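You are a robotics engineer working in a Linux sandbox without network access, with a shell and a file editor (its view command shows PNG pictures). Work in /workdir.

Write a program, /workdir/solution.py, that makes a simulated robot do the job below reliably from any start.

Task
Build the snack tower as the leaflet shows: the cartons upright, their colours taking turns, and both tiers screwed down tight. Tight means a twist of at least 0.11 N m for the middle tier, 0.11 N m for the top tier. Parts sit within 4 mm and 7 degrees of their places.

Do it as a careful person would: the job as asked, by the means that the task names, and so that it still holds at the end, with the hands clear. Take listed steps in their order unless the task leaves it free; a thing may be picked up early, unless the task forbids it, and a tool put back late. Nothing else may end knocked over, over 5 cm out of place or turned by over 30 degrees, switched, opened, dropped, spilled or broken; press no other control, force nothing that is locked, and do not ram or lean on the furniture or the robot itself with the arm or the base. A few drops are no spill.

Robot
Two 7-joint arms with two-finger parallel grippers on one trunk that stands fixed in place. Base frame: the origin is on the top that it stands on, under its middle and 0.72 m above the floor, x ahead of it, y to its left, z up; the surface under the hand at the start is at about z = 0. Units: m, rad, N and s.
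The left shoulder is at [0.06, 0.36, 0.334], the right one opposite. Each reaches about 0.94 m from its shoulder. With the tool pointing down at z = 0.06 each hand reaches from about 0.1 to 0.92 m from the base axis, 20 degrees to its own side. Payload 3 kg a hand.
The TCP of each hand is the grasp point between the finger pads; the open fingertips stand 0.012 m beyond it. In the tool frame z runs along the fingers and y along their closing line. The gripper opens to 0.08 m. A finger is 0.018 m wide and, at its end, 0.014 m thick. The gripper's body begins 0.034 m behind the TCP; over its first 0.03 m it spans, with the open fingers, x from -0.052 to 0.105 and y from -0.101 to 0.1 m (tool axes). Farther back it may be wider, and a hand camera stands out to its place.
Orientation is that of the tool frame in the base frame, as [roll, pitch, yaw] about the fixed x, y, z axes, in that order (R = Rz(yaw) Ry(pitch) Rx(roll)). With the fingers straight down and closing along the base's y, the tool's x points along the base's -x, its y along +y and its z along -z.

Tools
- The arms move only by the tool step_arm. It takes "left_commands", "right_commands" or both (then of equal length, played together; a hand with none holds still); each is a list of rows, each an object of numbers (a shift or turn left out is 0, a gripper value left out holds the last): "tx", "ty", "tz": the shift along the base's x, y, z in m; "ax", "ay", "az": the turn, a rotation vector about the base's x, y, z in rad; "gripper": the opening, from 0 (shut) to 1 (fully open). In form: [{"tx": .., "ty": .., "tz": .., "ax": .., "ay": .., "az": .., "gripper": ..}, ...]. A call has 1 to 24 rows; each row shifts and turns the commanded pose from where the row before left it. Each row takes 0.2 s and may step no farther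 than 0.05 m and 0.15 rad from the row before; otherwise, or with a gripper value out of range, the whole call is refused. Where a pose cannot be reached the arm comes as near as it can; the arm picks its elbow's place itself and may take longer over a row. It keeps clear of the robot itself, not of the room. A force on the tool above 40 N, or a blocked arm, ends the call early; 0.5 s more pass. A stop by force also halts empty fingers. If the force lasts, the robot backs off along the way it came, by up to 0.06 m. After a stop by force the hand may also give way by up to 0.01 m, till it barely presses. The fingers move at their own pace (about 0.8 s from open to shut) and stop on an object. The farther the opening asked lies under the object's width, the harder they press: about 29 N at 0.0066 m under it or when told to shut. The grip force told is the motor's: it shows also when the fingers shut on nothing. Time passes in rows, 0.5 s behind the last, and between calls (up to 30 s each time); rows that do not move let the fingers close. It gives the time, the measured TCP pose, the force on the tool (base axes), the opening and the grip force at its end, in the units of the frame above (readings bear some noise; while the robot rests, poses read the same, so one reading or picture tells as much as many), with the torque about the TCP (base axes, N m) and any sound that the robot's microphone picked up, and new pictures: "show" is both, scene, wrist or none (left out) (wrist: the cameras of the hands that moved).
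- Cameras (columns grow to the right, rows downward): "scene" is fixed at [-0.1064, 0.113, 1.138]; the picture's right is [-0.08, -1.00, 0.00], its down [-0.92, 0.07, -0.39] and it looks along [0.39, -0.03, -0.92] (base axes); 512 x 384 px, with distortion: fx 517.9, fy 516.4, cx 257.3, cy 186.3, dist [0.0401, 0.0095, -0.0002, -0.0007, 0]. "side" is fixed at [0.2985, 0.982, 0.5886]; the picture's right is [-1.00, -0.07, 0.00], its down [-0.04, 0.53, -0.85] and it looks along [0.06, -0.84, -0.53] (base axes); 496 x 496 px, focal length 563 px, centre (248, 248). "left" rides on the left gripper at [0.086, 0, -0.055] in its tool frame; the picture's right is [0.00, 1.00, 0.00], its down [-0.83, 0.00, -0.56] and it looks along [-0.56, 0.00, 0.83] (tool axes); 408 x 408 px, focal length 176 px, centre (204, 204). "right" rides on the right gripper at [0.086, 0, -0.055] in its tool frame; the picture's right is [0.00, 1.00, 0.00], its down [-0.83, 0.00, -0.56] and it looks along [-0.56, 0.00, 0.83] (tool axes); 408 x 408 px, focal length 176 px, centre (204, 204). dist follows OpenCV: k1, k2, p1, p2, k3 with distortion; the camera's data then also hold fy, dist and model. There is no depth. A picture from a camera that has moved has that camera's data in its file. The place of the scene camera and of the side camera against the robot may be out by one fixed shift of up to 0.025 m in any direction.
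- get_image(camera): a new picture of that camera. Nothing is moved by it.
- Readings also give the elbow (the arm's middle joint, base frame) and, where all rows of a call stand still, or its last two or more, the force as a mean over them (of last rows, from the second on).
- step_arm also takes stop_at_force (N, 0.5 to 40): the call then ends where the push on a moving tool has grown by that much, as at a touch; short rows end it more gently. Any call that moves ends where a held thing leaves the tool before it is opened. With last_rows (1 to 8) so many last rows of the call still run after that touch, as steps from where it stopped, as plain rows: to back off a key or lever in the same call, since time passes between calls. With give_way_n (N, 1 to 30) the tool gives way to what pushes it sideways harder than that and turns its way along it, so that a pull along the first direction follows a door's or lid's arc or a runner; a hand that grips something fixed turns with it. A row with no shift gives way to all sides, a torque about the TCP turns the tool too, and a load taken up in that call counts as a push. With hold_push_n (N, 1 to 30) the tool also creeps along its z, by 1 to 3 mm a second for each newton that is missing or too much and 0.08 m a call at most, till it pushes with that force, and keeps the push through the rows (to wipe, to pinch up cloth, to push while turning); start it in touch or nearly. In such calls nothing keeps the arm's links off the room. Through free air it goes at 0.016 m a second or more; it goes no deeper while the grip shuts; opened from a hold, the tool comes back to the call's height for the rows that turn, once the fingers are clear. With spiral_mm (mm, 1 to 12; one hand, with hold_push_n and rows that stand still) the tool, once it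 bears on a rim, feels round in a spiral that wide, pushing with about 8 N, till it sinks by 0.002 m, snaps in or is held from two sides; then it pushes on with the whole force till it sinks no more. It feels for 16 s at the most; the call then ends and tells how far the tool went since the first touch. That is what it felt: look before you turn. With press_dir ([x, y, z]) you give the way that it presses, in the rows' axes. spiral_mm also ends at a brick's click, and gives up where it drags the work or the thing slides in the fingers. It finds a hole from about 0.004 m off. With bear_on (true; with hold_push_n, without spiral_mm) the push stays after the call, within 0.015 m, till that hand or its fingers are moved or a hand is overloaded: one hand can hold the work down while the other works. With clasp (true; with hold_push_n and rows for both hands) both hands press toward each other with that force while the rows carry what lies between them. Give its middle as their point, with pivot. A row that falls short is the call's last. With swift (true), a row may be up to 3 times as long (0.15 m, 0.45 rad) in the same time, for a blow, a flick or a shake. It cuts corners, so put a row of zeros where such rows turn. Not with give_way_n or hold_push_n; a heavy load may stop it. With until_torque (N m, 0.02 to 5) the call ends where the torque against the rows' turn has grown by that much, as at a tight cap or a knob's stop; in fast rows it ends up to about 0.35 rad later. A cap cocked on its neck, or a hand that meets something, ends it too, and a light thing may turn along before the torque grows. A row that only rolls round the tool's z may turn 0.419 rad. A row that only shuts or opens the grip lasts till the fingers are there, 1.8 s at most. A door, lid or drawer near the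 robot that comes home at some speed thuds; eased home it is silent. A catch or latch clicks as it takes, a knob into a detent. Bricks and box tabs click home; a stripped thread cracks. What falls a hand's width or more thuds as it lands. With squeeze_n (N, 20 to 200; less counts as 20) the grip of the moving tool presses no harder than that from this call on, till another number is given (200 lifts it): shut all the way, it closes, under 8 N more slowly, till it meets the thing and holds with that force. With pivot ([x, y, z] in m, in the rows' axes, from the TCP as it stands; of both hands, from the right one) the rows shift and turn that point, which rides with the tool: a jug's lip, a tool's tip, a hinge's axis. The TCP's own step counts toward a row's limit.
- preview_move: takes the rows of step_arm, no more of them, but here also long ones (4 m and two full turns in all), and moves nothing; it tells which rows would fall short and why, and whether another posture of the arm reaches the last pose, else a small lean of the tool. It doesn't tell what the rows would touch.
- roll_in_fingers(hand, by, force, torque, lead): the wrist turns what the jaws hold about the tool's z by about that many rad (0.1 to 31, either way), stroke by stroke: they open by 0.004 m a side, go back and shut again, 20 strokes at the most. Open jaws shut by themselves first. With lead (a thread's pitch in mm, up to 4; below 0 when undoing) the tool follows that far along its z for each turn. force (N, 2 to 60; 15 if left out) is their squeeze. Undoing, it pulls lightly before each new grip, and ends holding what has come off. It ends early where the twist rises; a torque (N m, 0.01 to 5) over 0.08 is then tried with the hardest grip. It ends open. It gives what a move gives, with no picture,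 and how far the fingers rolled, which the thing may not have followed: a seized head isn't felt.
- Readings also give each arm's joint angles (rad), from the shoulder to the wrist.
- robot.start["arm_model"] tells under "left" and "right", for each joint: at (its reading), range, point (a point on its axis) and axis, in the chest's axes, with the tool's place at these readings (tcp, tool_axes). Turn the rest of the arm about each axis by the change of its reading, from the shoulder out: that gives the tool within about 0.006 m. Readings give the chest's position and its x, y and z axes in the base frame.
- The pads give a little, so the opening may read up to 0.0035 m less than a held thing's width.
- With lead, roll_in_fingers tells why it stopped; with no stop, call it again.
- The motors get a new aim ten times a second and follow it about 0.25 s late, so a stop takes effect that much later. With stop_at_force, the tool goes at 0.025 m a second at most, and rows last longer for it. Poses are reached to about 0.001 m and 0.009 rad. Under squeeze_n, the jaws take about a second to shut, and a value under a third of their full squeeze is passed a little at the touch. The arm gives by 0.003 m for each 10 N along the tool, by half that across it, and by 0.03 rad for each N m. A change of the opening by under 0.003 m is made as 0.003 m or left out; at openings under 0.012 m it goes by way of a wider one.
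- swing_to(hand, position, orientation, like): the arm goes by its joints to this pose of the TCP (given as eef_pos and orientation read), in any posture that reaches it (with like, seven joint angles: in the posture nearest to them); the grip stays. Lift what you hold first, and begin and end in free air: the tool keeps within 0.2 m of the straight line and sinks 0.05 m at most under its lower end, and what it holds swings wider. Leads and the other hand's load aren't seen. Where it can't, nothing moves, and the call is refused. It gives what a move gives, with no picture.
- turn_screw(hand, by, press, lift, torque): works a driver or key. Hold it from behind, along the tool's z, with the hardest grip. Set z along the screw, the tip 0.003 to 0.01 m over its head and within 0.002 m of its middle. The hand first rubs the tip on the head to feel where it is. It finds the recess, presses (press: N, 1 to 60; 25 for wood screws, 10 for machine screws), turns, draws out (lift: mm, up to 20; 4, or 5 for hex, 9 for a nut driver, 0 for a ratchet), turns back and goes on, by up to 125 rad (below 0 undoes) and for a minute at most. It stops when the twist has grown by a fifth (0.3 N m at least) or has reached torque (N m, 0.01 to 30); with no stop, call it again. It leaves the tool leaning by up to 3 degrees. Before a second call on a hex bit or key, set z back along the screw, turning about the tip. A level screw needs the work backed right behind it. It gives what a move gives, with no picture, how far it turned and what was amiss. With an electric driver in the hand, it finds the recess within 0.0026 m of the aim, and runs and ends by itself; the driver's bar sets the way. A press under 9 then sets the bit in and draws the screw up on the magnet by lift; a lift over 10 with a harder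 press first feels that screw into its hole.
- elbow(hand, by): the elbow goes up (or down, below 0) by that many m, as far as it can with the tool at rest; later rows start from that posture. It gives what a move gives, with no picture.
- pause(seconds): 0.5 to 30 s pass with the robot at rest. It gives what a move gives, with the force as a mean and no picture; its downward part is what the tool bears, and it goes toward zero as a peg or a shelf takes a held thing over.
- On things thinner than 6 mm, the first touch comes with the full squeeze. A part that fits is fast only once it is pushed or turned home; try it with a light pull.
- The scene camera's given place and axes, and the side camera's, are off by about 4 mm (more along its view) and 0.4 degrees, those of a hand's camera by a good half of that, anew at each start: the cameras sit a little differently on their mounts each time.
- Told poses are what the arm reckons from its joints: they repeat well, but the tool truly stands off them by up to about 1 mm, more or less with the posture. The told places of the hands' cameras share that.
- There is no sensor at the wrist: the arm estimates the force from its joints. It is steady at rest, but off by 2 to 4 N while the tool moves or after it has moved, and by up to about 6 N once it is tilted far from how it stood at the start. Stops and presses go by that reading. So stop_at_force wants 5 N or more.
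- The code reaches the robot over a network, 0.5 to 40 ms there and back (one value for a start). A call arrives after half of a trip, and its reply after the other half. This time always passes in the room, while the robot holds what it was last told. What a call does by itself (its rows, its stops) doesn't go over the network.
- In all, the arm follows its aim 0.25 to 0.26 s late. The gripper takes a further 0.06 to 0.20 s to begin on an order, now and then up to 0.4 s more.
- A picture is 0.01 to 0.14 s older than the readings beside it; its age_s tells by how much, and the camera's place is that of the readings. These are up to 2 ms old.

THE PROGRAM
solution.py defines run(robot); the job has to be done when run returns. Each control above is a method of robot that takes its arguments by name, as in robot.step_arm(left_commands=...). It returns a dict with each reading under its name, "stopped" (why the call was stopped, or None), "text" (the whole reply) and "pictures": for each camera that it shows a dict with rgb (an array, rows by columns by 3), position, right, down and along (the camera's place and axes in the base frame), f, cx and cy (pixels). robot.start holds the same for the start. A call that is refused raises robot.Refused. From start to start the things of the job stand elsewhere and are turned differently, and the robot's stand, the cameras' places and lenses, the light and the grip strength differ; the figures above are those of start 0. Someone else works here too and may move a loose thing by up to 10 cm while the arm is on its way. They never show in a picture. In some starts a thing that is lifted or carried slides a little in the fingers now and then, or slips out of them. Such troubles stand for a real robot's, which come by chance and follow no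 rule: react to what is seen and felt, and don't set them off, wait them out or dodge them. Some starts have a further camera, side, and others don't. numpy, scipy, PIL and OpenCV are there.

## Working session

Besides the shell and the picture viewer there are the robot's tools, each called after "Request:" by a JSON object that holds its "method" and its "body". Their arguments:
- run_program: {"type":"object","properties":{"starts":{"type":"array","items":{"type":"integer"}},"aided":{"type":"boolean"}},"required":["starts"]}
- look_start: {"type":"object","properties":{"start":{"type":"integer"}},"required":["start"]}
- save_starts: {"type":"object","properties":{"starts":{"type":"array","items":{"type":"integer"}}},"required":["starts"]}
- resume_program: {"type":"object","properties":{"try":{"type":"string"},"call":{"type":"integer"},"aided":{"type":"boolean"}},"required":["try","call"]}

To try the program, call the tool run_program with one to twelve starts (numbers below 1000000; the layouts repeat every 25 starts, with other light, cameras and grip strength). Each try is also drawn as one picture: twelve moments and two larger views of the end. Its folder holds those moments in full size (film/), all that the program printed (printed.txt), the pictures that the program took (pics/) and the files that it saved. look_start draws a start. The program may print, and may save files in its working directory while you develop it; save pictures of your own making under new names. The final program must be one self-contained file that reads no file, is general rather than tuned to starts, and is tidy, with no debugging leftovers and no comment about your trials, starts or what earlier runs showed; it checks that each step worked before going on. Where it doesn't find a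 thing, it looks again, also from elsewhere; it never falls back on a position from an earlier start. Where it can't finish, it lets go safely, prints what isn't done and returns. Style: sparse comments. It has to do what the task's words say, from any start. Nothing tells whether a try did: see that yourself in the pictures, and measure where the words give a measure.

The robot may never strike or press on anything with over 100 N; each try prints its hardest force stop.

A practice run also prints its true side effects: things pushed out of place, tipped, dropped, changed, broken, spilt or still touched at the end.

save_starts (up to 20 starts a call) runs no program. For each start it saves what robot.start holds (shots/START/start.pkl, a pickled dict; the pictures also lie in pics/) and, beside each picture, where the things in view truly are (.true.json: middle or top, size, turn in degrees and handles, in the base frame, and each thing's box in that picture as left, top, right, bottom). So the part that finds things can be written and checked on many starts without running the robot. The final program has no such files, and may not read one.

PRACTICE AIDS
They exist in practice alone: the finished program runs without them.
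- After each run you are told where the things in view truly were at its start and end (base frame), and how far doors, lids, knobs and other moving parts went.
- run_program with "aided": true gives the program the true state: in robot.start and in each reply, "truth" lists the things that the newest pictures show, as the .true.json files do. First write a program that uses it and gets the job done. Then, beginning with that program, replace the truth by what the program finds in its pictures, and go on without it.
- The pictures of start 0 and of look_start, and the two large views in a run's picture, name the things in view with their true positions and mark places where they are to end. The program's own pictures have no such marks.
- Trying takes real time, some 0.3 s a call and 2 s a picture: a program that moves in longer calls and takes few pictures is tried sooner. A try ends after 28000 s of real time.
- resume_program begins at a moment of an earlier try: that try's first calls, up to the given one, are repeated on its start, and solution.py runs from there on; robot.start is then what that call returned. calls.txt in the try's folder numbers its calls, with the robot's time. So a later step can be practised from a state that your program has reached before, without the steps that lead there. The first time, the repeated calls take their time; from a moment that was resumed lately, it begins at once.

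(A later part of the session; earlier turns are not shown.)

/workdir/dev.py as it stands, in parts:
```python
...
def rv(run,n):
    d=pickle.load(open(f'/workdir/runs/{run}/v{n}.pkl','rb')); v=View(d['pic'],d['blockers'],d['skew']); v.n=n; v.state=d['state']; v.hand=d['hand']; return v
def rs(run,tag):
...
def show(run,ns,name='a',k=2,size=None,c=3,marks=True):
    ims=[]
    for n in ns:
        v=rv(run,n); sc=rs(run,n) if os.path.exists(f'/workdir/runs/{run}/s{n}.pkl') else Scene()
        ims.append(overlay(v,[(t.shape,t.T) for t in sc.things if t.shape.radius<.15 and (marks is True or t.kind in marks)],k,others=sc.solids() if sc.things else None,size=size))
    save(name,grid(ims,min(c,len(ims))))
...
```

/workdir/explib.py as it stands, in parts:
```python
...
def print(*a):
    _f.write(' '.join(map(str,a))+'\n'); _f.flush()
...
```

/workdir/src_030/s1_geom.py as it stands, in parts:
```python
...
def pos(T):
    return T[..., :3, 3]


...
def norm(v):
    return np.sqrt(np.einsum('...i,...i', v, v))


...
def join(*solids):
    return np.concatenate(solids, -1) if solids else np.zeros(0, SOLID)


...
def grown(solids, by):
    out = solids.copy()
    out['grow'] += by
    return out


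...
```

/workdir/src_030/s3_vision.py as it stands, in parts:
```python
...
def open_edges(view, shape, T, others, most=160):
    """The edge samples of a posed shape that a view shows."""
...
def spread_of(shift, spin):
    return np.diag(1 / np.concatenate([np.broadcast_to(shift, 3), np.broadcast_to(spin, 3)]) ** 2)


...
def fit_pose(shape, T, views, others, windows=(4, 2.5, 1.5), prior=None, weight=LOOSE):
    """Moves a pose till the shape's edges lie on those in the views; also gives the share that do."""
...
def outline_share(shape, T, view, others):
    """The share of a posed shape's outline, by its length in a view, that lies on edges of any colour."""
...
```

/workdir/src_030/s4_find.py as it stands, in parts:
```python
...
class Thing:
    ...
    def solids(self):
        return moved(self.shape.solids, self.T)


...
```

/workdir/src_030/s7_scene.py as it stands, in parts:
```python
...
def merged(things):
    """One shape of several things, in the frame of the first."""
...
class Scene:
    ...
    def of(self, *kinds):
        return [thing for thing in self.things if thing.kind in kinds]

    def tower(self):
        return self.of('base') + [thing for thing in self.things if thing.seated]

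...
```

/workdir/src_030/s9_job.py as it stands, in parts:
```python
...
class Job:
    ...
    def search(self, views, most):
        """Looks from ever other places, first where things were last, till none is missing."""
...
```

```bash
cd /workdir && cat src/s3_vision.py src/s4_find.py | tail -n +330 | head -40; export OMP_NUM_THREADS=1; grep -v '^   [0-9]' runs/030_start56/out.txt | awk '/look v128 /,/look v160 /' | cut -c1-220
```

```text
def find_straight(kind, views, others):
    if kind == 'holder':
        poses = outline_matches(kind, views, others, BOARD, np.arange(-30, 31, 2) * DEG, (1, 2, 3), 8)
        return best_fit(kind, poses, views, others, weight=LEVEL)
    if kind == 'side table':
        poses = outline_matches(kind, views, others, 0, [0], least=(0.25, 0.45))
    else:
        poses = outline_matches(kind, views, others, 0, np.arange(-21, 22, 1.5) * DEG)
    return best_fit(kind, poses, views, others, (9, 5, 2.5), LEVEL)


def paint_masks(view, strictness=1.0):
    hue, saturation, value = cv2.split(cv2.cvtColor(view.rgb, cv2.COLOR_RGB2HSV))
    vivid = value * saturation > 20 * strictness ** 2
    return {paint: vivid & ((hue - low) % 360 < high - low) & (saturation > least * strictness)
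            for paint, (low, high, least) in HUES.items()}


def filled(mask, outline=lambda contour: contour):
    mask = cv2.morphologyEx(np.uint8(mask), cv2.MORPH_CLOSE, np.ones((5, 5)))
    for contour in cv2.findContours(mask, cv2.RETR_EXTERNAL, cv2.CHAIN_APPROX_SIMPLE)[0]:
        cv2.fillPoly(mask, [outline(contour)], 1)
    return mask


def paint_volume(paint, views, others, height):
    """On a grid over the table: positive where all views show this paint, negative where one looks through."""
    heights = np.arange(0, height, CELL)
    images, rough = [], 0
    for view in views:
        masks, new = paint_masks(view), ~cover(view, grown(others[others['paint'] == paint], 0.002))
        own, faint = filled(masks[paint] & new), filled(paint_masks(view, 0.68)[paint] & new, cv2.convexHull)
        unsure = faint | np.any(list(masks.values()), 0) | cover(view, others[others['paint'] == 'beige'])
        unsure = cv2.morphologyEx(unsure, cv2.MORPH_CLOSE, np.ones((9, 9))) | cv2.dilate(own, np.ones((5, 5)))
        images.append(np.float32(np.dstack([own, (1 - own) * (1 - 0.9 * unsure)]) * unblocked(view)[..., None]))
        rough = rough + np.array([on_plane(view, images[-1], z, GRID_X[::2], GRID_Y[::2]) for z in heights[3::3]])
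    likely = np.argwhere((rough[..., 0] > 1.5) & (rough[..., 0] > 2 * rough[..., 1]))[:, 1:] * 2
    if not len(likely):
        return np.zeros((1, 1, 1), np.float32), np.zeros(3)
    low, high = np.maximum(likely.min(0) - 16, 0), likely.max(0) + 16
  look v128 0.1s yellow q0.93 d(-0.1 0.1 0.8|1.9 -1.5 -0.0) err(-0.1 1.1 0.3) tilt 91.4/90;
MOVE seat yellow[0.32  0.148 0.017] lean 91 -> [ 0.343 -0.122  0.145] lean 0 right cost 2.2 w38 tilt 12/80 [0.1s] real 1118
  look v129 0.1s yellow q0.91 d(0.2 -0.1 -0.7|-0.3 -0.7 -0.0) err(0.1 1.0 -0.4) tilt 92.1/90;
  look v130 0.1s yellow q0.90 d(-0.2 -0.1 -0.2|0.1 1.4 0.1) err(-0.0 0.9 -0.6) tilt 90.6/90;
  look v131 0.1s hold q0.84 (-0.5 -0.0 1.2|-0.7 -1.6 0.6) err(-0.8 0.3 -1.3) tilt 90.7/91;
 PUT seat yellow[0.319 0.148 0.132] lean 91 -> [ 0.343 -0.122  0.145] lean 0 right cost 1.1 w38 tilt 78 [0.0s]
  look v132 0.6s hold q0.86 (1.6 -0.2 2.8|-0.4 1.1 0.5) err(-1.3 1.7 1.3) tilt 2.4/3; middle q0.54 d(-0.9 -0.3 0.0|0.0 0.0 0.4) err(-1.0 0.8 0.0) tilt 0.0/0;
  look v133 0.1s hold q0.88 (1.7 -0.1 2.8|-0.4 1.2 0.4) err(-2.0 2.3 0.9) tilt 0.5/1; middle q0.54 d(0.0 0.0 0.0|0.0 0.0 0.0) err(-1.0 0.8 0.0) tilt 0.0/0; DOUBT middle[ 0.31 -0.08  0.11]
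SETBACK things are not where they were
  look v134 0.1s hold q0.84 (2.0 -0.2 2.7|-0.4 1.0 0.2) err(0.6 0.8 -1.9) tilt 90.8/92;
 PUT seat yellow[0.296 0.01  0.252] lean 91 -> [ 0.342 -0.122  0.145] lean 0 right cost 2.2 w38 tilt 81 [0.0s]
  look v135 0.1s hold q0.88 (1.6 -0.2 2.8|-0.5 1.1 0.2) err(-1.5 2.5 1.4) tilt 0.6/1; middle q0.57 d(0.1 0.1 0.0|0.0 0.0 -0.0) err(-1.0 0.9 0.0) tilt 0.0/0;
  look v136 0.1s hold q0.85 (1.7 -0.2 2.8|-0.6 1.3 0.4) err(-1.7 2.2 1.2) tilt 0.4/1; middle q0.57 d(0.0 0.0 0.0|0.0 0.0 0.0) err(-1.0 0.9 0.0) tilt 0.0/0; DOUBT middle[ 0.32 -0.08  0.11]
SETBACK things are not where they were
  look v137 0.1s hold q0.84 (2.0 -0.1 2.7|-0.4 1.0 0.1) err(0.8 0.8 -1.4) tilt 91.0/92;
 PUT seat yellow[0.295 0.01  0.252] lean 91 -> [ 0.342 -0.121  0.145] lean 0 right cost 3.2 w38 tilt 81 [0.0s]
  look v138 0.1s hold q0.87 (1.6 -0.2 2.9|-0.4 1.1 0.2) err(-1.2 1.5 0.9) tilt 0.3/1; middle q0.59 d(0.2 -0.1 0.0|0.0 0.0 0.4) err(-0.8 0.8 0.0) tilt 0.0/0;
  look v139 0.1s hold q0.88 (1.7 -0.1 2.8|-0.4 1.2 0.3) err(-1.8 2.2 0.8) tilt 0.1/1; middle q0.59 d(0.0 0.0 0.0|0.0 0.0 0.0) err(-0.8 0.8 0.0) tilt 0.0/0; DOUBT middle[ 0.32 -0.08  0.11]
SETBACK things are not where they were
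  look v140 0.1s hold q0.80 (2.0 -0.2 2.7|-0.4 1.1 0.1) err(0.7 0.8 -1.5) tilt 91.1/92;
 PUT seat yellow[0.295 0.01  0.251] lean 91 -> [ 0.343 -0.121  0.145] lean 0 right cost 4.2 w38 tilt 81 [0.0s]
  look v141 0.1s hold q0.87 (1.8 -0.1 2.8|-0.5 1.3 0.3) err(-1.1 2.5 0.9) tilt 0.2/1; middle q0.58 d(-0.1 -0.0 0.0|0.0 0.0 0.0) err(-0.9 0.8 0.0) tilt 0.0/0;
  look v142 0.1s hold q0.88 (1.8 -0.1 2.7|-0.4 1.3 0.3) err(-1.1 1.5 1.3) tilt 0.2/1; middle q0.58 d(0.0 0.0 0.0|0.0 0.0 0.0) err(-0.9 0.8 0.0) tilt 0.0/0; DOUBT middle[ 0.32 -0.08  0.11]
SETBACK things are not where they were
  look v143 0.1s hold q0.84 (3.1 -0.2 3.8|-0.4 2.3 0.1) err(0.7 0.8 -1.4) tilt 92.4/93;
 PUT seat yellow[0.294 0.01  0.251] lean 92 -> [ 0.343 -0.121  0.145] lean 0 right cost 5.2 w38 tilt 82 [0.0s]
  look v144 0.1s hold q0.86 (2.9 -0.2 4.0|-0.5 2.2 0.3) err(-1.4 2.1 0.6) tilt 0.4/0; middle q0.58 d(-0.1 -0.0 0.0|0.0 0.0 0.0) err(-1.0 0.8 0.0) tilt 0.0/0;
  look v145 0.1s hold q0.88 (2.9 -0.1 4.1|-0.5 2.2 0.1) err(-1.4 2.6 1.6) tilt 0.3/1; middle q0.58 d(0.0 0.0 0.0|0.0 0.0 0.0) err(-1.0 0.8 0.0) tilt 0.0/0; DOUBT middle[ 0.32 -0.08  0.11]
SETBACK things are not where they were
  look v146 0.1s hold q0.84 (3.1 -0.2 3.8|-0.4 2.5 0.1) err(1.0 0.7 -2.2) tilt 92.3/92;
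 PUT seat yellow[0.293 0.01  0.251] lean 92 -> [ 0.343 -0.121  0.145] lean 0 right cost 6.2 w38 tilt 83 [0.0s]
  look v147 0.1s hold q0.88 (2.9 -0.2 4.0|-0.5 2.3 0.3) err(-1.4 2.7 1.0) tilt 0.6/1; middle q0.56 d(0.1 0.0 0.0|0.0 0.0 0.0) err(-0.8 0.8 0.0) tilt 0.0/0;
  look v148 0.1s hold q0.81 (2.8 -0.1 4.0|-0.4 2.2 0.1) err(-1.7 2.6 1.6) tilt 0.2/0; middle q0.56 d(0.0 0.0 0.0|0.0 0.0 0.0) err(-0.8 0.8 0.0) tilt 0.0/0; DOUBT middle[ 0.32 -0.08  0.11]
SETBACK things are not where they were
  look v149 0.1s hold q0.84 (3.1 -0.2 3.9|-0.4 2.5 0.1) err(1.1 0.9 -1.6) tilt 92.6/93;
 PUT aside yellow[0.294 0.01  0.25 ] lean 93 -> [0.32  0.148 0.016] lean 90 right cost 3.4 w38 tilt 8 [0.2s]
  look v150 0.1s hold q0.76 (2.8 0.1 4.2|0.0 1.6 0.4) err(1.0 0.2 -2.6) tilt 89.0/90;
  look v151 0.1s hold q0.76 (3.2 -0.2 4.0|-0.2 1.7 0.1) err(1.0 0.6 -2.4) tilt 90.2/91;
  look v152 0.1s hold q0.80 (3.3 -0.2 3.6|-0.5 1.5 0.5) err(0.3 -0.0 -1.7) tilt 90.0/91;
  look v153 0.1s yellow q0.90 d(-1.6 0.3 0.4|0.7 1.3 0.2) err(-0.6 0.4 -0.1) tilt 91.5/90;
MOVE seat yellow[0.318 0.148 0.017] lean 91 -> [ 0.287 -0.043  0.145] lean 0 right cost 1.9 w38 tilt 41/50 [0.1s] real 1345
  look v154 0.1s yellow q0.88 d(-0.4 -0.1 1.5|2.3 3.1 0.0) err(-1.1 0.3 1.5) tilt 95.3/90;
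  look v155 0.1s yellow q0.85 d(0.4 0.5 1.1|3.0 -0.1 -0.5) err(-0.7 0.8 2.6) tilt 96.7/90;
  look v156 0.1s hold q0.83 (-1.4 -0.1 1.9|0.3 0.1 0.2) err(-0.7 0.2 1.3) tilt 91.7/90;
 PUT seat yellow[0.318 0.148 0.13 ] lean 92 -> [ 0.287 -0.043  0.145] lean 0 right cost 0.7 w38 tilt 50 [0.0s]
   REFUSED [-0.23  0.49  1.63  2.29 -0.92  1.83 -3.45] it found no way there; nothing moved
  look v157 0.9s hold q0.77 (-3.1 0.2 3.6|0.4 -3.4 -0.1) err(1.2 -0.4 0.4) tilt 5.6/4; middle q0.52 d(0.6 0.6 0.0|0.0 0.0 0.0) err(-0.2 1.4 0.0) tilt 0.0/0;
  look v158 0.1s hold q0.77 (-3.1 0.1 3.7|0.3 -3.4 0.2) err(1.2 -0.2 -0.2) tilt 0.2/2; middle q0.52 d(0.0 0.0 0.0|0.0 0.0 0.0) err(-0.2 1.4 0.0) tilt 0.0/0; DOUBT middle[ 0.32 -0.08  0.11] DOUBT teal[ 0.32 -0.14  0.06] D
SETBACK things are not where they were
   REFUSED [ 0.38 -0.32  0.37  2.18 -0.3   1.79 -3.46] it found no way there; nothing moved
  look v159 0.1s hold q0.83 (-3.2 -0.3 3.7|0.1 -2.9 -0.0) err(-2.3 0.7 -0.8) tilt 32.0/33; DOUBT teal[ 0.37 -0.05  0.06]
  look v160 0.1s hold q0.77 (-2.9 -0.1 3.8|0.4 -3.0 0.0) err(-0.5 0.5 -1.8) tilt 57.1/59; DOUBT teal[ 0.37 -0.05  0.06]
```

```bash
cd /workdir && export OMP_NUM_THREADS=1; python -c "
from dev import *
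show('030_start56',[133,136,172,200],size=520,c=2)"
```

```text
(no output)
```

View /workdir/v/a.png

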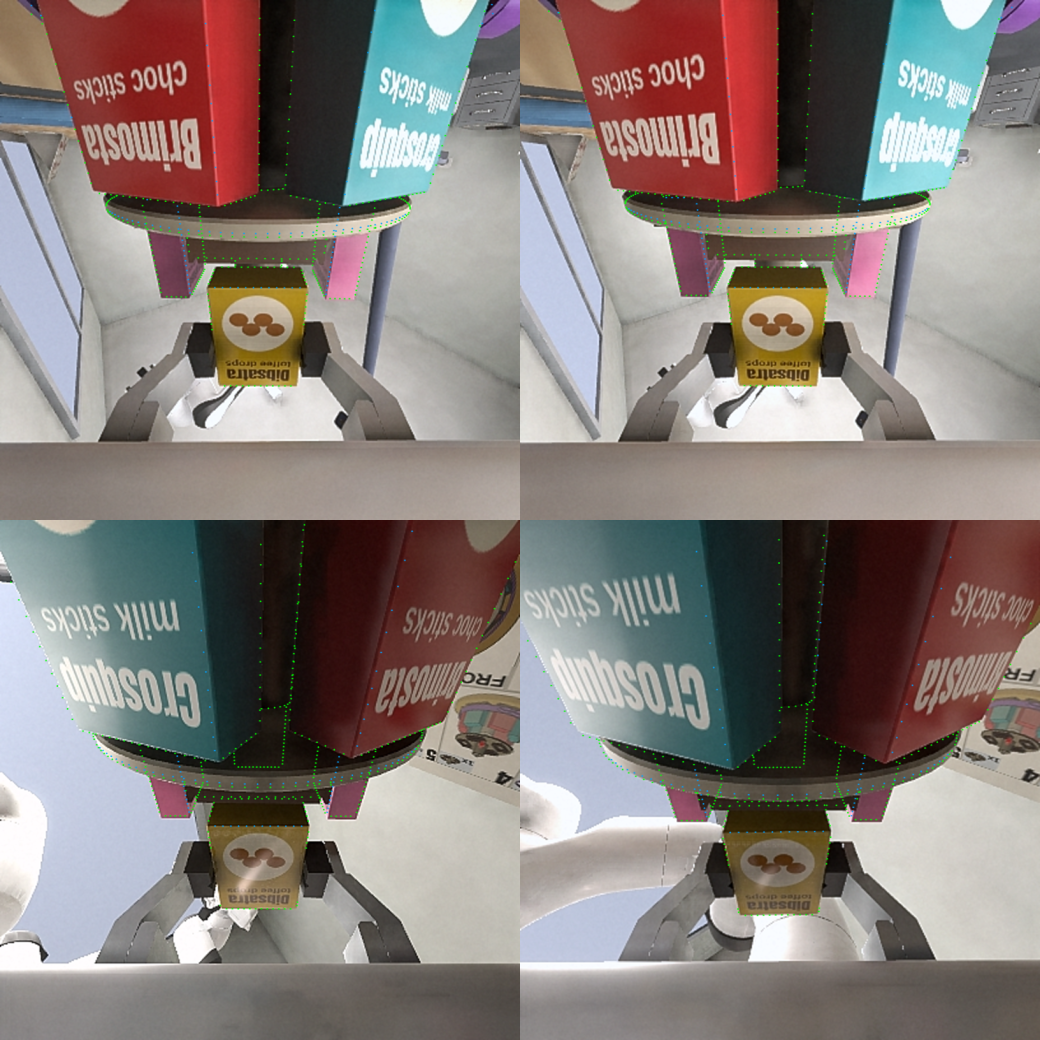

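```bash
cd /workdir && export OMP_NUM_THREADS=1; cat > dbt.py <<'E'
from dev import *
import re
ev=[]
for d in sorted(glob.glob('runs/%s_start*'%sys.argv[1])):
    run=d[5:]; prev=set()
    for l in open(d+'/out.txt'):
        m=re.match(r'  look v(\d+)',l)
        if l.startswith(' FOUND') and 'missing {}' in l: prev=set()
        if not m: continue
        now=set(re.findall(r'DOUBT ([a-z ]+\[[^\]]*\])',l)); tg=re.search(r'(\w+) q[\d.]+ d\(',l)
        for x in now-prev: ev.append((run,int(m.group(1)),x,tg and tg.group(1)))
        prev=now
out=[]
for run,n,x,tg in ev:
    sc=rs(run,n); v=rv(run,n); kind=x.split('[')[0]; p=np.array(x.split('[')[1][:-1].split(),float)
    t=min(sc.of(kind),key=lambda t:norm(pos(t.T)-p))
    if not t.views: continue
    if sc.held and sc.held.kind!='lollipop': v.blockers=join(v.blockers,grown(sc.held.solids,.002))
    for o in sc.things: o.doubted=False
    oth=sc.solids(t); sh=len(open_edges(v,t.shape,t.T,oth,9999)['p'])
    q=fit_pose(t.shape,t.T,[v],oth,(4,2),weight=spread_of(.001,.03))[1]
    os_=outline_share(t.shape,t.T,v,oth)
    tw=sc.tower(); qm=fit_pose(merged(tw),tw[0].T,[v],sc.solids(*tw),(4,2),weight=spread_of(.001,.03))[1] if t in tw else -1
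    print(run[9:],n,kind,'T' if tg==kind else '-','seated' if t.seated else '',f'shown {sh/len(t.shape.edges):.2f} q {q:.2f} share {os_:.2f} tower {qm:.2f} d {norm(pos(t.T-v.T)):.2f} fa {t.false_alarms}')
E
timeout 550 python dbt.py 030
```

```text
35 164 red - seated shown 0.21 q 0.04 share 0.26 tower 0.65 d 0.32 fa 0
35 213 lollipop - seated shown 0.38 q 0.25 share 0.27 tower 0.55 d 0.15 fa 0
38 123 middle T seated shown 0.14 q 0.41 share 0.29 tower 0.35 d 0.15 fa 0
38 123 yellow - seated shown 0.00 q 0.00 share 0.00 tower 0.35 d 0.18 fa 0
38 125 middle T seated shown 0.14 q 0.36 share 0.34 tower 0.33 d 0.15 fa 1
38 125 yellow - seated shown 0.11 q 0.11 share 0.17 tower 0.33 d 0.18 fa 1
38 127 middle T seated shown 0.13 q 0.39 share 0.36 tower 0.37 d 0.15 fa 2
38 127 yellow - seated shown 0.11 q 0.09 share 0.12 tower 0.37 d 0.18 fa 2
38 129 middle T seated shown 0.13 q 0.36 share 0.29 tower 0.35 d 0.14 fa 3
38 131 middle T seated shown 0.13 q 0.45 share 0.38 tower 0.38 d 0.15 fa 4
38 133 middle T seated shown 0.13 q 0.41 share 0.36 tower 0.40 d 0.15 fa 5
38 150 red - seated shown 0.21 q 0.02 share 0.26 tower 0.55 d 0.32 fa 0
38 158 teal - seated shown 0.14 q 0.37 share 0.21 tower 0.60 d 0.33 fa 0
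38 199 lollipop - seated shown 0.54 q 0.28 share 0.21 tower 0.48 d 0.12 fa 0
42 68 teal - seated shown 0.25 q 0.14 share 0.33 tower 0.54 d 0.27 fa 0
42 130 red - seated shown 0.00 q 0.00 share 0.00 tower 0.43 d 0.23 fa 0
42 130 red - seated shown 0.15 q 0.40 share 0.45 tower 0.43 d 0.19 fa 0
42 130 teal - seated shown 0.00 q 0.00 share 0.00 tower 0.43 d 0.23 fa 0
42 130 teal - seated shown 0.15 q 0.12 share 0.41 tower 0.43 d 0.19 fa 0
42 130 middle T seated shown 0.35 q 0.66 share 0.33 tower 0.43 d 0.16 fa 0
42 139 teal - seated shown 0.00 q 0.00 share 0.00 tower 0.43 d 0.23 fa 1
42 139 red - seated shown 0.00 q 0.00 share 0.00 tower 0.43 d 0.23 fa 1
42 139 teal - seated shown 0.15 q 0.00 share 0.44 tower 0.43 d 0.19 fa 1
42 139 middle T seated shown 0.39 q 0.48 share 0.30 tower 0.43 d 0.17 fa 1
43 131 yellow T seated shown 0.23 q 0.17 share 0.25 tower 0.50 d 0.23 fa 0
44 111 lollipop -  shown 0.20 q 0.00 share 0.28 tower -1.00 d 0.20 fa 0
44 125 lollipop - seated shown 0.60 q 0.28 share 0.22 tower 0.60 d 0.13 fa 0
45 73 teal - seated shown 0.30 q 0.27 share 0.46 tower 0.48 d 0.16 fa 0
45 73 red - seated shown 0.05 q 0.22 share 0.15 tower 0.48 d 0.22 fa 0
45 99 red - seated shown 0.21 q 0.27 share 0.19 tower 0.55 d 0.21 fa 0
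45 221 red - seated shown 0.21 q 0.03 share 0.37 tower 0.56 d 0.35 fa 1
48 165 lollipop - seated shown 0.61 q 0.25 share 0.22 tower 0.48 d 0.12 fa 0
48 165 lollipop - seated shown 0.61 q 0.27 share 0.27 tower 0.48 d 0.12 fa 0
53 31 teal - seated shown 0.38 q 0.14 share 0.47 tower 0.51 d 0.20 fa 0
53 55 red - seated shown 0.25 q 0.27 share 0.33 tower 0.39 d 0.13 fa 0
53 109 middle - seated shown 0.22 q 0.15 share 0.29 tower 0.23 d 0.27 fa 0
53 110 teal - seated shown 0.15 q 0.00 share 0.06 tower 0.20 d 0.30 fa 0
53 110 yellow - seated shown 0.40 q 0.42 share 0.08 tower 0.20 d 0.24 fa 0
53 110 base -  shown 0.14 q 0.58 share 0.21 tower 0.20 d 0.36 fa 0
53 110 teal - seated shown 0.18 q 0.26 share 0.08 tower 0.20 d 0.30 fa 0
53 110 red - seated shown 0.00 q 0.00 share 0.00 tower 0.20 d 0.32 fa 0
53 110 red - seated shown 0.00 q 0.00 share 0.00 tower 0.20 d 0.32 fa 0
53 110 hoop - seated shown 0.27 q 0.57 share 0.27 tower 0.20 d 0.33 fa 1
53 110 yellow - seated shown 0.56 q 0.20 share 0.07 tower 0.20 d 0.24 fa 0
53 110 pink - seated shown 0.44 q 0.03 share 0.05 tower 0.20 d 0.26 fa 0
53 110 teal - seated shown 0.00 q 0.00 share 0.00 tower 0.20 d 0.33 fa 1
53 111 red - seated shown 0.00 q 0.00 share 0.00 tower 0.20 d 0.33 fa 1
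53 116 pink - seated shown 0.15 q 0.00 share 0.05 tower 0.31 d 0.18 fa 0
53 116 middle T seated shown 0.15 q 0.23 share 0.17 tower 0.31 d 0.15 fa 0
53 118 red - seated shown 0.24 q 0.08 share 0.15 tower 0.45 d 0.32 fa 0
53 119 red - seated shown 0.38 q 0.06 share 0.23 tower 0.43 d 0.23 fa 0
53 119 teal - seated shown 0.41 q 0.17 share 0.26 tower 0.43 d 0.24 fa 0
53 120 red - seated shown 0.28 q 0.07 share 0.18 tower 0.41 d 0.26 fa 1
53 121 teal - seated shown 0.43 q 0.21 share 0.19 tower 0.42 d 0.26 fa 0
53 129 teal - seated shown 0.30 q 0.26 share 0.20 tower 0.44 d 0.27 fa 0
53 129 red - seated shown 0.33 q 0.09 share 0.24 tower 0.44 d 0.29 fa 1
53 130 base -  shown 0.15 q 0.33 share 0.24 tower 0.39 d 0.35 fa 0
53 131 red - seated shown 0.43 q 0.10 share 0.34 tower 0.46 d 0.26 fa 0
53 131 teal - seated shown 0.25 q 0.22 share 0.13 tower 0.46 d 0.24 fa 0
53 137 red - seated shown 0.23 q 0.08 share 0.22 tower 0.58 d 0.30 fa 0
53 144 pink - seated shown 0.40 q 0.15 share 0.27 tower 0.51 d 0.22 fa 0
53 149 red - seated shown 0.01 q 0.00 share 0.00 tower 0.29 d 0.20 fa 0
53 149 teal - seated shown 0.22 q 0.28 share 0.33 tower 0.29 d 0.15 fa 0
53 149 teal - seated shown 0.22 q 0.16 share 0.32 tower 0.29 d 0.15 fa 0
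53 150 pink T seated shown 0.33 q 0.14 share 0.34 tower 0.48 d 0.23 fa 1
53 153 red - seated shown 0.03 q 0.00 share 0.07 tower 0.46 d 0.34 fa 1
53 170 lollipop -  shown 0.74 q 0.04 share 0.14 tower -1.00 d 0.20 fa 0
53 170 holder -  shown 0.49 q 0.11 share 0.09 tower -1.00 d 0.21 fa 0
53 170 lollipop -  shown 0.75 q 0.11 share 0.04 tower -1.00 d 0.21 fa 0
53 181 holder -  shown 0.40 q 0.29 share 0.05 tower -1.00 d 0.25 fa 0
53 238 holder -  shown 0.71 q 0.15 share 0.11 tower -1.00 d 0.24 fa 0
53 258 holder -  shown 0.70 q 0.07 share 0.07 tower -1.00 d 0.22 fa 0
54 149 pink - seated shown 0.56 q 0.14 share 0.10 tower 0.11 d 0.15 fa 0
54 149 teal - seated shown 0.00 q 0.00 share 0.00 tower 0.11 d 0.24 fa 0
54 149 yellow - seated shown 0.24 q 0.02 share 0.12 tower 0.11 d 0.19 fa 0
54 149 middle T seated shown 0.25 q 0.15 share 0.16 tower 0.11 d 0.16 fa 0
54 149 pink - seated shown 0.56 q 0.16 share 0.15 tower 0.11 d 0.15 fa 0
54 150 teal - seated shown 0.15 q 0.28 share 0.12 tower 0.30 d 0.28 fa 0
54 150 red - seated shown 0.06 q 0.15 share 0.02 tower 0.30 d 0.29 fa 0
54 150 red - seated shown 0.00 q 0.00 share 0.00 tower 0.30 d 0.31 fa 0
54 150 red - seated shown 0.39 q 0.33 share 0.19 tower 0.30 d 0.25 fa 0
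54 150 base -  shown 0.17 q 0.54 share 0.25 tower 0.30 d 0.33 fa 0
54 150 teal - seated shown 0.00 q 0.00 share 0.00 tower 0.30 d 0.32 fa 0
54 153 yellow - seated shown 0.23 q 0.10 share 0.30 tower 0.44 d 0.19 fa 0
54 155 yellow - seated shown 0.24 q 0.14 share 0.28 tower 0.37 d 0.19 fa 1
54 191 lollipop -  shown 0.72 q 0.41 share 0.27 tower -1.00 d 0.25 fa 0
56 63 yellow -  shown 0.53 q 0.27 share 0.18 tower -1.00 d 0.27 fa 0
56 133 middle T seated shown 0.16 q 0.36 share 0.11 tower 0.48 d 0.13 fa 0
56 136 middle T seated shown 0.16 q 0.39 share 0.12 tower 0.47 d 0.13 fa 1
56 139 middle T seated shown 0.16 q 0.35 share 0.16 tower 0.45 d 0.13 fa 2
56 142 middle T seated shown 0.16 q 0.37 share 0.13 tower 0.43 d 0.13 fa 3
56 145 middle T seated shown 0.16 q 0.33 share 0.13 tower 0.48 d 0.13 fa 4
56 148 middle T seated shown 0.16 q 0.38 share 0.09 tower 0.48 d 0.13 fa 5
56 158 teal - seated shown 0.02 q 0.00 share 0.11 tower 0.47 d 0.20 fa 0
56 158 middle T seated shown 0.41 q 0.66 share 0.29 tower 0.47 d 0.17 fa 6
56 158 teal - seated shown 0.00 q 0.00 share 0.00 tower 0.47 d 0.23 fa 0
56 158 red - seated shown 0.00 q 0.00 share 0.00 tower 0.47 d 0.23 fa 0
56 172 yellow - seated shown 0.00 q 0.00 share 0.00 tower 0.38 d 0.18 fa 0
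56 172 middle T seated shown 0.13 q 0.24 share 0.14 tower 0.38 d 0.12 fa 7
56 175 yellow - seated shown 0.00 q 0.00 share 0.00 tower 0.31 d 0.18 fa 1
56 175 middle T seated shown 0.12 q 0.23 share 0.15 tower 0.31 d 0.12 fa 8
56 178 yellow - seated shown 0.00 q 0.00 share 0.00 tower 0.35 d 0.17 fa 2
56 178 middle T seated shown 0.12 q 0.23 share 0.16 tower 0.35 d 0.12 fa 9
56 183 yellow - seated shown 0.00 q 0.00 share 0.00 tower 0.32 d 0.18 fa 3
56 183 middle T seated shown 0.13 q 0.13 share 0.10 tower 0.32 d 0.12 fa 10
56 188 yellow - seated shown 0.00 q 0.00 share 0.00 tower 0.30 d 0.18 fa 4
56 188 middle T seated shown 0.13 q 0.21 share 0.13 tower 0.30 d 0.12 fa 11
56 200 middle T seated shown 0.12 q 0.22 share 0.25 tower 0.31 d 0.11 fa 12
56 203 yellow - seated shown 0.00 q 0.00 share 0.00 tower 0.38 d 0.17 fa 5
56 203 middle T seated shown 0.12 q 0.28 share 0.21 tower 0.38 d 0.12 fa 13
56 206 yellow - seated shown 0.00 q 0.00 share 0.00 tower 0.34 d 0.17 fa 6
56 206 middle T seated shown 0.13 q 0.25 share 0.25 tower 0.34 d 0.12 fa 14
56 209 yellow - seated shown 0.00 q 0.00 share 0.00 tower 0.39 d 0.18 fa 7
56 209 middle T seated shown 0.13 q 0.37 share 0.23 tower 0.39 d 0.13 fa 15
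56 212 yellow - seated shown 0.00 q 0.00 share 0.00 tower 0.36 d 0.18 fa 8
56 212 middle T seated shown 0.13 q 0.30 share 0.26 tower 0.36 d 0.12 fa 16
56 215 yellow - seated shown 0.00 q 0.00 share 0.00 tower 0.35 d 0.18 fa 9
56 215 middle T seated shown 0.13 q 0.32 share 0.22 tower 0.35 d 0.12 fa 17
56 240 red - seated shown 0.22 q 0.09 share 0.30 tower 0.56 d 0.29 fa 1
56 261 lollipop -  shown 0.74 q 0.06 share 0.06 tower -1.00 d 0.26 fa 0
59 31 teal - seated shown 0.23 q 0.13 share 0.37 tower 0.62 d 0.15 fa 0
59 34 teal - seated shown 0.23 q 0.12 share 0.37 tower 0.60 d 0.15 fa 1
59 70 teal T  shown 0.62 q 0.02 share 0.10 tower -1.00 d 0.15 fa 0
59 103 red - seated shown 0.22 q 0.22 share 0.29 tower 0.54 d 0.16 fa 0
59 203 lollipop -  shown 0.79 q 0.01 share 0.07 tower -1.00 d 0.26 fa 0
71 45 teal - seated shown 0.30 q 0.20 share 0.44 tower 0.51 d 0.15 fa 0
71 49 teal - seated shown 0.23 q 0.21 share 0.45 tower 0.51 d 0.15 fa 0
71 49 red - seated shown 0.00 q 0.00 share 0.00 tower 0.51 d 0.21 fa 0
71 152 holder -  shown 0.29 q 0.19 share 0.07 tower -1.00 d 0.25 fa 0
71 152 lollipop -  shown 0.73 q 0.00 share 0.03 tower -1.00 d 0.24 fa 0
71 163 holder -  shown 0.27 q 0.17 share 0.10 tower -1.00 d 0.27 fa 0
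71 204 holder -  shown 0.34 q 0.20 share 0.09 tower -1.00 d 0.27 fa 0
71 232 holder -  shown 0.63 q 0.28 share 0.25 tower -1.00 d 0.27 fa 0
71 232 lollipop -  shown 0.75 q 0.34 share 0.18 tower -1.00 d 0.35 fa 0
71 248 holder -  shown 0.62 q 0.20 share 0.21 tower -1.00 d 0.17 fa 0
71 535 top - seated shown 0.22 q 0.29 share 0.07 tower 0.53 d 0.22 fa 0
71 535 yellow - seated shown 0.10 q 0.46 share 0.12 tower 0.53 d 0.25 fa 0
71 546 pink - seated shown 0.26 q 0.07 share 0.23 tower 0.45 d 0.19 fa 0
71 556 yellow - seated shown 0.35 q 0.03 share 0.17 tower 0.42 d 0.24 fa 0
71 556 pink - seated shown 0.42 q 0.08 share 0.24 tower 0.42 d 0.19 fa 0
71 565 yellow - seated shown 0.24 q 0.12 share 0.12 tower 0.46 d 0.20 fa 0
71 566 pink - seated shown 0.41 q 0.13 share 0.12 tower 0.48 d 0.25 fa 0
71 586 yellow - seated shown 0.34 q 0.04 share 0.16 tower 0.39 d 0.24 fa 0
71 586 pink - seated shown 0.42 q 0.06 share 0.26 tower 0.39 d 0.19 fa 0
71 589 lollipop T  shown 0.60 q 0.18 share 0.16 tower -1.00 d 0.12 fa 1
```

```bash
cd /workdir && awk '/look v104 /,/look v110 /' runs/030_start53/out.txt | cut -c1-200; echo ------; awk '/look v144 /,/look v150 /' runs/030_start54/out.txt | cut -c1-200
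```

```text
  look v104 0.6s hold q0.59 (-0.1 0.0 0.1|1.0 1.2 0.3) err(0.5 0.3 1.0) tilt 103.1/103;
 PUT aside pink[0.259 0.182 0.128] lean 103 -> [0.4   0.296 0.016] lean 90 left cost 3.3 w38 tilt 11 [0.2s]
   346 571.8 swin l dq 0.01 e(-0.3 0.3 0.1) q[ 0.9 -0.5 -0.   2.9 -0.3  1.4 -3.4] z194.0 w37.3 
   347 574.0 swin l dq 0.03 e(0.4 -0.2 0.2) q[ 0.1 -0.2 -0.   2.8  0.4  0.5 -2.3] z141.7 w37.2 
  look v105 0.6s hold q0.42 (-0.6 0.1 0.2|1.4 1.6 -0.4) err(0.4 0.4 0.8) tilt 90.5/90;
   349 578.8 step l n18 by(-0.0 0.8 -89.4|1.2 1.2 -0.6) e(-0.8 -0.5 -0.5|-0.1 -0.1 0.1) F[1.2, 0.3, 0.5] Tz 0.2 z51.8 w37.2 
  look v106 0.6s hold q0.59 (-0.9 0.1 0.4|1.6 1.3 -0.2) err(0.9 -0.4 0.8) tilt 90.4/90;
   351 580.8 step l n4 by(1.1 0.8 -20.5|0.3 -0.3 0.1) e(0.6 -0.4 -0.1|-0.0 -0.1 -0.2) F[0.8, -1.6, 2.4] Tz 0.15 z31.2 w37.2 
   352 582.1 step l n4 by(-0.6 0.4 -4.9|0.0 0.1 0.2) e(-0.5 0.6 0.2|0.0 -0.0 -0.1) F[1.4, -1.9, 2.1] Tz 0.12 z26.5 w37.2 
  look v107 0.6s hold q0.54 (-1.0 0.0 0.5|1.4 1.4 -0.2) err(0.6 0.3 0.3) tilt 89.8/90;
   354 583.6 step l n1 g47.0 e(0.1 -0.1 -0.1|0.0 0.0 -0.1) F[1.4, -2.1, 2.3] Tz 0.09 z26.4 w47.2 
   355 584.5 step l n2 by(1.5 3.6 19.6|0.0 0.0 0.0) e(-0.4 0.1 -0.3|-0.1 -0.1 0.1) F[-1.1, -1.4, -0.6] Tz 0.1 z45.7 w47.2 
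   356 585.8 swin l dq 0.03 e(-0.4 0.1 -0.3) q[ 0.1 -0.1 -0.   2.8  0.4  0.5 -2.4] z134.4 w47.2 
  look v108 0.1s pink q0.87 d(-0.0 0.6 0.4|-0.7 0.8 -0.4) err(0.9 0.1 -0.1) tilt 90.8/90;
MOVE seat pink[0.4   0.297 0.017] lean 91 -> [0.429 0.091 0.145] lean 0 left cost 1.8 w38 tilt 41/50 [0.1s] real 974
   358 590.5 swin l dq 0.05 e(0.1 -0.3 -0.3) q[-0.   0.1 -0.1  2.6  0.7  1.1  0.4] z137.3 w47.2 
   359 591.4 step l n1 g54.0 e(0.0 0.3 0.4|0.0 0.0 0.0) F[0.6, 0.6, -0.1] Tz 0.2 z137.7 w54.2 
  look v109 0.1s pink q0.92 d(0.1 0.1 0.1|0.0 -0.5 0.2) err(1.0 0.2 0.0) tilt 90.6/90; DOUBT middle[0.39 0.06 0.11]
SETBACK things are not where they were
   361 596.3 swin l dq 0.01 e(-0.3 -0.1 -0.1) q[ 0.5 -0.4  0.1  2.7 -0.1  0.7 -2.5] z263.1 w54.2 
  look v110 0.1s DOUBT base[0.39 0.06 0.  ] DOUBT middle[0.39 0.06 0.11] DOUBT teal[0.35 0.02 0.06] DOUBT teal[0.45 0.04 0.06] DOUBT teal[0.38 0.12 0.06] DOUBT red[ 0.4  -0.    0.06] DOUBT red[0.34 0.
------
  look v144 0.1s hold q0.74 (-0.8 -0.4 0.7|-0.1 0.1 -0.2) err(-1.1 1.1 0.1) tilt 0.7/1;
   492 738.0 step r n1 g26.0 e(0.0 0.0 0.0|0.0 0.0 0.0) F[-0.3, -0.9, 1.5] Tz -0.2 z170.7 w26.5 
   493 739.1 step r n3 by(14.5 -7.2 19.1|0.0 0.0 0.0) e(-0.6 0.3 0.5|0.0 0.0 0.0) F[-1.2, -1.2, -1.2] Tz -0.32 z190.3 w26.5 
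   494 740.0 swin r dq 0.02 e(-0.3 0.1 -0.0) q[ 0.5  0.1  0.2  2.1  0.6  1.3 -2.3] z278.3 w26.5 
  look v145 0.1s yellow q0.82 d(-1.9 1.9 -0.1|2.1 0.7 -0.1) err(-3.4 1.6 -1.6) tilt 2.2/0;
 SEATED yellow (-2.2 2.0 -0.1|-1.1 3.3 -179.8)
MOVE seat yellow[0.272 0.228 0.008] lean 90 -> [0.392 0.148 0.145] lean 0 left cost 2.7 w38 tilt 10/80 [0.2s] real 1264
   496 742.2 swin r dq 0.01 e(0.1 -0.4 0.4) q[-0.  -0.6  0.   1.8  0.   1.6 -1.8] z686.3 w26.5 
   497 744.5 swin l dq 0.03 e(-0.4 -0.3 -0.2) q[-0.7  0.2  0.8  2.4 -0.5  1.4 -0.6] z186.0 w47.3 
   498 746.0 swin l dq 0.05 e(-0.0 -0.0 -0.3) q[-1.   0.5  1.3  2.6 -0.8  1.3 -0.1] z91.4 w47.3 
   REFUSED [-1.37  0.97  1.71  2.87 -1.08  1.27  0.54] it found no way there; nothing moved
   499 747.1 swin l dq 0.04 e(-0.7 0.3 0.1) q[-1.2  0.7  1.5  2.7 -0.9  1.3  0.2] z95.5 w47.3 
   REFUSED [-1.37  0.97  1.71  2.87 -1.08  1.27  0.54] it found no way there; nothing moved
   500 748.1 swin l dq 0.01 e(0.0 0.4 0.3) q[-1.3  0.9  1.6  2.8 -1.   1.3  0.4] z108.2 w47.3 
   REFUSED [-1.37  0.97  1.71  2.87 -1.08  1.27  0.54] it found no way there; nothing moved
   501 749.2 step l n3 by(-5.1 -21.2 18.1|-4.6 -6.6 4.4) e(0.4 -0.5 -0.4|0.1 0.3 0.2) F[1.2, -1.5, 0.4] Tz 0.04 z125.9 w47.3 
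   502 749.9 step l n1 g54.0 e(0.0 0.0 0.0|-0.0 0.0 0.0) F[1.1, -1.6, 0.5] Tz 0.06 z125.9 w54.3 
  look v146 0.1s yellow q0.84 d(0.2 0.0 0.2|-0.0 0.5 0.2) err(-0.8 -0.2 -0.5) tilt 90.1/90;
   504 755.0 step l n18 by(-5.5 4.8 -88.4|-4.6 -5.6 -0.5) e(-0.1 1.2 0.1|0.1 0.1 -0.2) F[0.8, -1.4, 1.1] Tz 0.0 z37.6 w54.3 
   REFUSED [-1.04  0.59  1.21  2.9  -1.36  0.68  0.66] it found no way there; nothing moved
   505 757.0 swin l dq 0.03 e(-1.1 1.3 -0.9) q[-1.3  0.2  1.8  3.  -0.5  0.4  0.1] z83.0 w54.3 
   REFUSED [-1.04  0.59  1.21  2.9  -1.36  0.68  0.66] it found no way there; nothing moved
   REFUSED [-1.19  0.4   1.51  2.93 -0.89  0.56  0.35] it found no way there; nothing moved
   506 758.0 swin l dq 0.03 e(-1.5 1.3 -1.4) q[-1.2  0.3  1.6  2.9 -0.7  0.5  0.2] z81.1 w54.3 
   REFUSED [-1.19  0.4   1.51  2.93 -0.89  0.56  0.35] it found no way there; nothing moved
   507 758.7 step l n1 by(-0.9 7.5 -7.0|1.2 -0.6 0.1) e(1.2 -1.5 1.6|0.2 -0.0 -0.1) F[0.7, -2.3, 1.2] Tz 0.03 z75.7 w54.3 
   REFUSED [-1.04  0.59  1.21  2.9  -1.36  0.68  0.66] it found no way there; nothing moved
   REFUSED [-1.11  0.49  1.36  2.91 -1.13  0.62  0.51] it found no way there; nothing moved
   508 760.0 step l n2 by(-5.2 12.4 -16.8|1.1 -0.9 0.3) e(0.3 0.4 -0.4|-0.0 -0.2 -0.0) F[0.6, -2.3, 1.2] Tz 0.0 z58.5 w54.3 
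   REFUSED [-1.04  0.59  1.21  2.9  -1.36  0.68  0.66] it found no way there; nothing moved
   509 762.1 step l n3 by(-6.8 11.5 -21.0|1.4 -1.2 0.3) e(0.5 -0.1 0.5|-0.2 0.1 0.2) F[0.8, -1.4, 1.1] Tz 0.0 z38.0 w54.3 
  look v147 0.1s yellow q0.87 d(0.1 -0.0 0.1|0.0 -0.1 -0.1) err(-0.7 -0.2 -0.4) tilt 90.1/90;
   511 764.6 step l n10 by(-2.4 3.0 -19.8|0.2 -0.0 -0.3) e(-0.6 -0.4 0.1|0.2 0.0 0.2) F[1.0, -1.6, 1.8] Tz 0.08 z18.3 w54.3 
   512 766.0 step l n1 g0.0 e(0.0 0.1 -0.1|-0.1 0.1 0.0) F[0.9, -1.6, 2.2] Tz -0.01 z18.2 w37.1 
   513 767.4 step l n3 by(0.0 0.0 26.0|0.0 0.0 0.0) e(-0.5 -0.1 -0.7|0.0 0.0 0.0) F[0.4, -1.8, -0.2] Tz 0.04 z43.5 w37.1 
   REFUSED [-1.39  0.98  1.74  2.87 -1.05  1.3   0.53] it found no way there; nothing moved
   REFUSED [-0.78  0.54  1.17  2.94 -0.81  0.77  0.34] it found no way there; nothing moved
   REFUSED [-0.48  0.32  0.88  2.98 -0.69  0.51  0.25] it found no way there; nothing moved
   REFUSED [-0.32  0.21  0.74  3.   -0.63  0.37  0.2 ] it found no way there; nothing moved
   514 768.8 step l n4 by(-34.4 7.7 -16.0|3.7 8.1 -0.6) e(0.3 0.1 0.6|0.1 -0.3 -0.1) F[1.3, -1.3, 1.6] Tz 0.02 z28.1 w37.1 
   REFUSED [-0.48  0.32  0.88  2.98 -0.69  0.51  0.25] it found no way there; nothing moved
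   515 769.9 step l n3 by(-30.0 0.1 -5.9|2.1 6.8 -1.1) e(0.4 -0.8 1.5|-0.2 -0.3 -0.3) F[3.0, -1.4, 8.4] Tz 0.03 z23.7 w37.3 
   REFUSED [-0.78  0.54  1.17  2.94 -0.81  0.77  0.34] it found no way there; nothing moved
   REFUSED [-0.63  0.43  1.02  2.96 -0.75  0.64  0.29] it found no way there; nothing moved
   516 770.8 step l n2 by(-19.8 -4.5 2.3|1.0 4.9 -1.1) e(-0.5 -0.1 -0.7|0.0 0.2 0.2) F[1.4, -0.6, 7.5] Tz 0.07 z25.3 w37.2 
   REFUSED [-0.78  0.54  1.17  2.94 -0.81  0.77  0.34] it found no way there; nothing moved
   517 771.8 step l n2 by(-6.3 -8.4 11.6|-0.2 2.0 -1.6) e(0.2 0.5 -1.1|0.1 0.5 -0.3) F[1.3, -2.6, 0.5] Tz -0.04 z35.8 w37.1 
   REFUSED [-1.39  0.98  1.74  2.87 -1.05  1.3   0.53] it found no way there; nothing moved
   REFUSED [-1.09  0.76  1.45  2.91 -0.93  1.03  0.44] it found no way there; nothing moved
   REFUSED [-0.93  0.65  1.31  2.93 -0.87  0.9   0.39] it found no way there; nothing moved
   518 772.7 step l n2 by(6.6 -9.1 17.4|-0.9 -0.8 -0.6) e(-0.2 0.4 -0.3|0.2 -0.1 0.2) F[1.0, -1.5, 0.5] Tz 0.1 z52.9 w37.1 
   REFUSED [-1.09  0.76  1.45  2.91 -0.93  1.03  0.44] it found no way there; nothing moved
   519 773.8 step l n3 by(20.1 -5.5 21.6|-1.2 -2.7 -0.1) e(-0.2 -0.5 0.3|-0.1 -0.2 0.1) F[0.4, -0.6, 1.3] Tz 0.08 z74.8 w37.1 
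   REFUSED [-1.39  0.98  1.74  2.87 -1.05  1.3   0.53] it found no way there; nothing moved
   REFUSED [-1.24  0.87  1.6   2.89 -0.99  1.16  0.49] it found no way there; nothing moved
   520 775.2 step l n4 by(31.5 2.6 26.1|-0.5 -5.1 1.6) e(0.7 0.0 0.6|0.1 0.3 -0.0) F[1.3, -1.7, 0.2] Tz 0.01 z101.5 w37.1 
   REFUSED [-1.39  0.98  1.74  2.87 -1.05  1.3   0.53] it found no way there; nothing moved
   521 776.7 step l n5 by(38.5 13.2 31.8|0.0 -7.5 3.6) e(-0.6 -0.1 -0.1|0.1 -0.2 -0.4) F[1.1, -1.7, 0.6] Tz 0.02 z133.2 w37.1 
  look v148 0.1s hold q0.84 (-0.4 -0.0 0.5|-0.3 -6.6 0.1) err(-0.2 -1.1 -1.1) tilt 90.7/91;
 PUT seat yellow[0.278 0.223 0.123] lean 91 -> [0.392 0.148 0.145] lean 0 left cost 1.0 w38 tilt 73 [0.0s]
   523 779.2 swin l dq 0.04 e(-0.5 -0.0 0.3) q[-0.2 -0.6  0.2  2.9  0.5  1.6 -1.7] z258.7 w37.1 
   524 781.1 swin l dq 0.08 e(0.3 -0.2 0.7) q[ 0.2 -0.  -0.1  2.5  1.1  1.6 -2.6] z261.5 w37.1 
  look v149 0.7s hold q0.70 (-0.5 -0.0 0.8|-0.5 -7.3 -0.0) err(-0.9 -1.5 1.4) tilt 1.1/0; middle q0.62 d(0.0 0.0 0.0|0.0 0.0 0.0) err(-3.3 5.8 0.0) tilt 0.0/0; DOUBT middle[0.37 0.1  0.11] DOUBT teal[
SETBACK things are not where they were
   526 785.0 swin l dq 0.00 e(0.0 0.3 -0.0) q[ 0.3 -0.3 -0.1  2.8  0.2  1.2 -0.9] z206.5 w37.1 
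   527 788.4 swin l dq 0.01 e(-0.5 -0.9 0.5) q[ 0.8 -0.4  0.1  2.8 -0.3  0.6  1.1] z253.9 w37.1 
  look v150 0.1s hold q0.82 (-0.5 -0.1 0.6|-0.4 -6.3 -0.2) err(0.2 -0.1 -0.0) tilt 58.7/59; DOUBT base[0.37 0.1  0.  ] DOUBT middle[0.37 0.1  0.11] DOUBT teal[0.34 0.05 0.06] DOUBT teal[0.34 0.16 0.06
```

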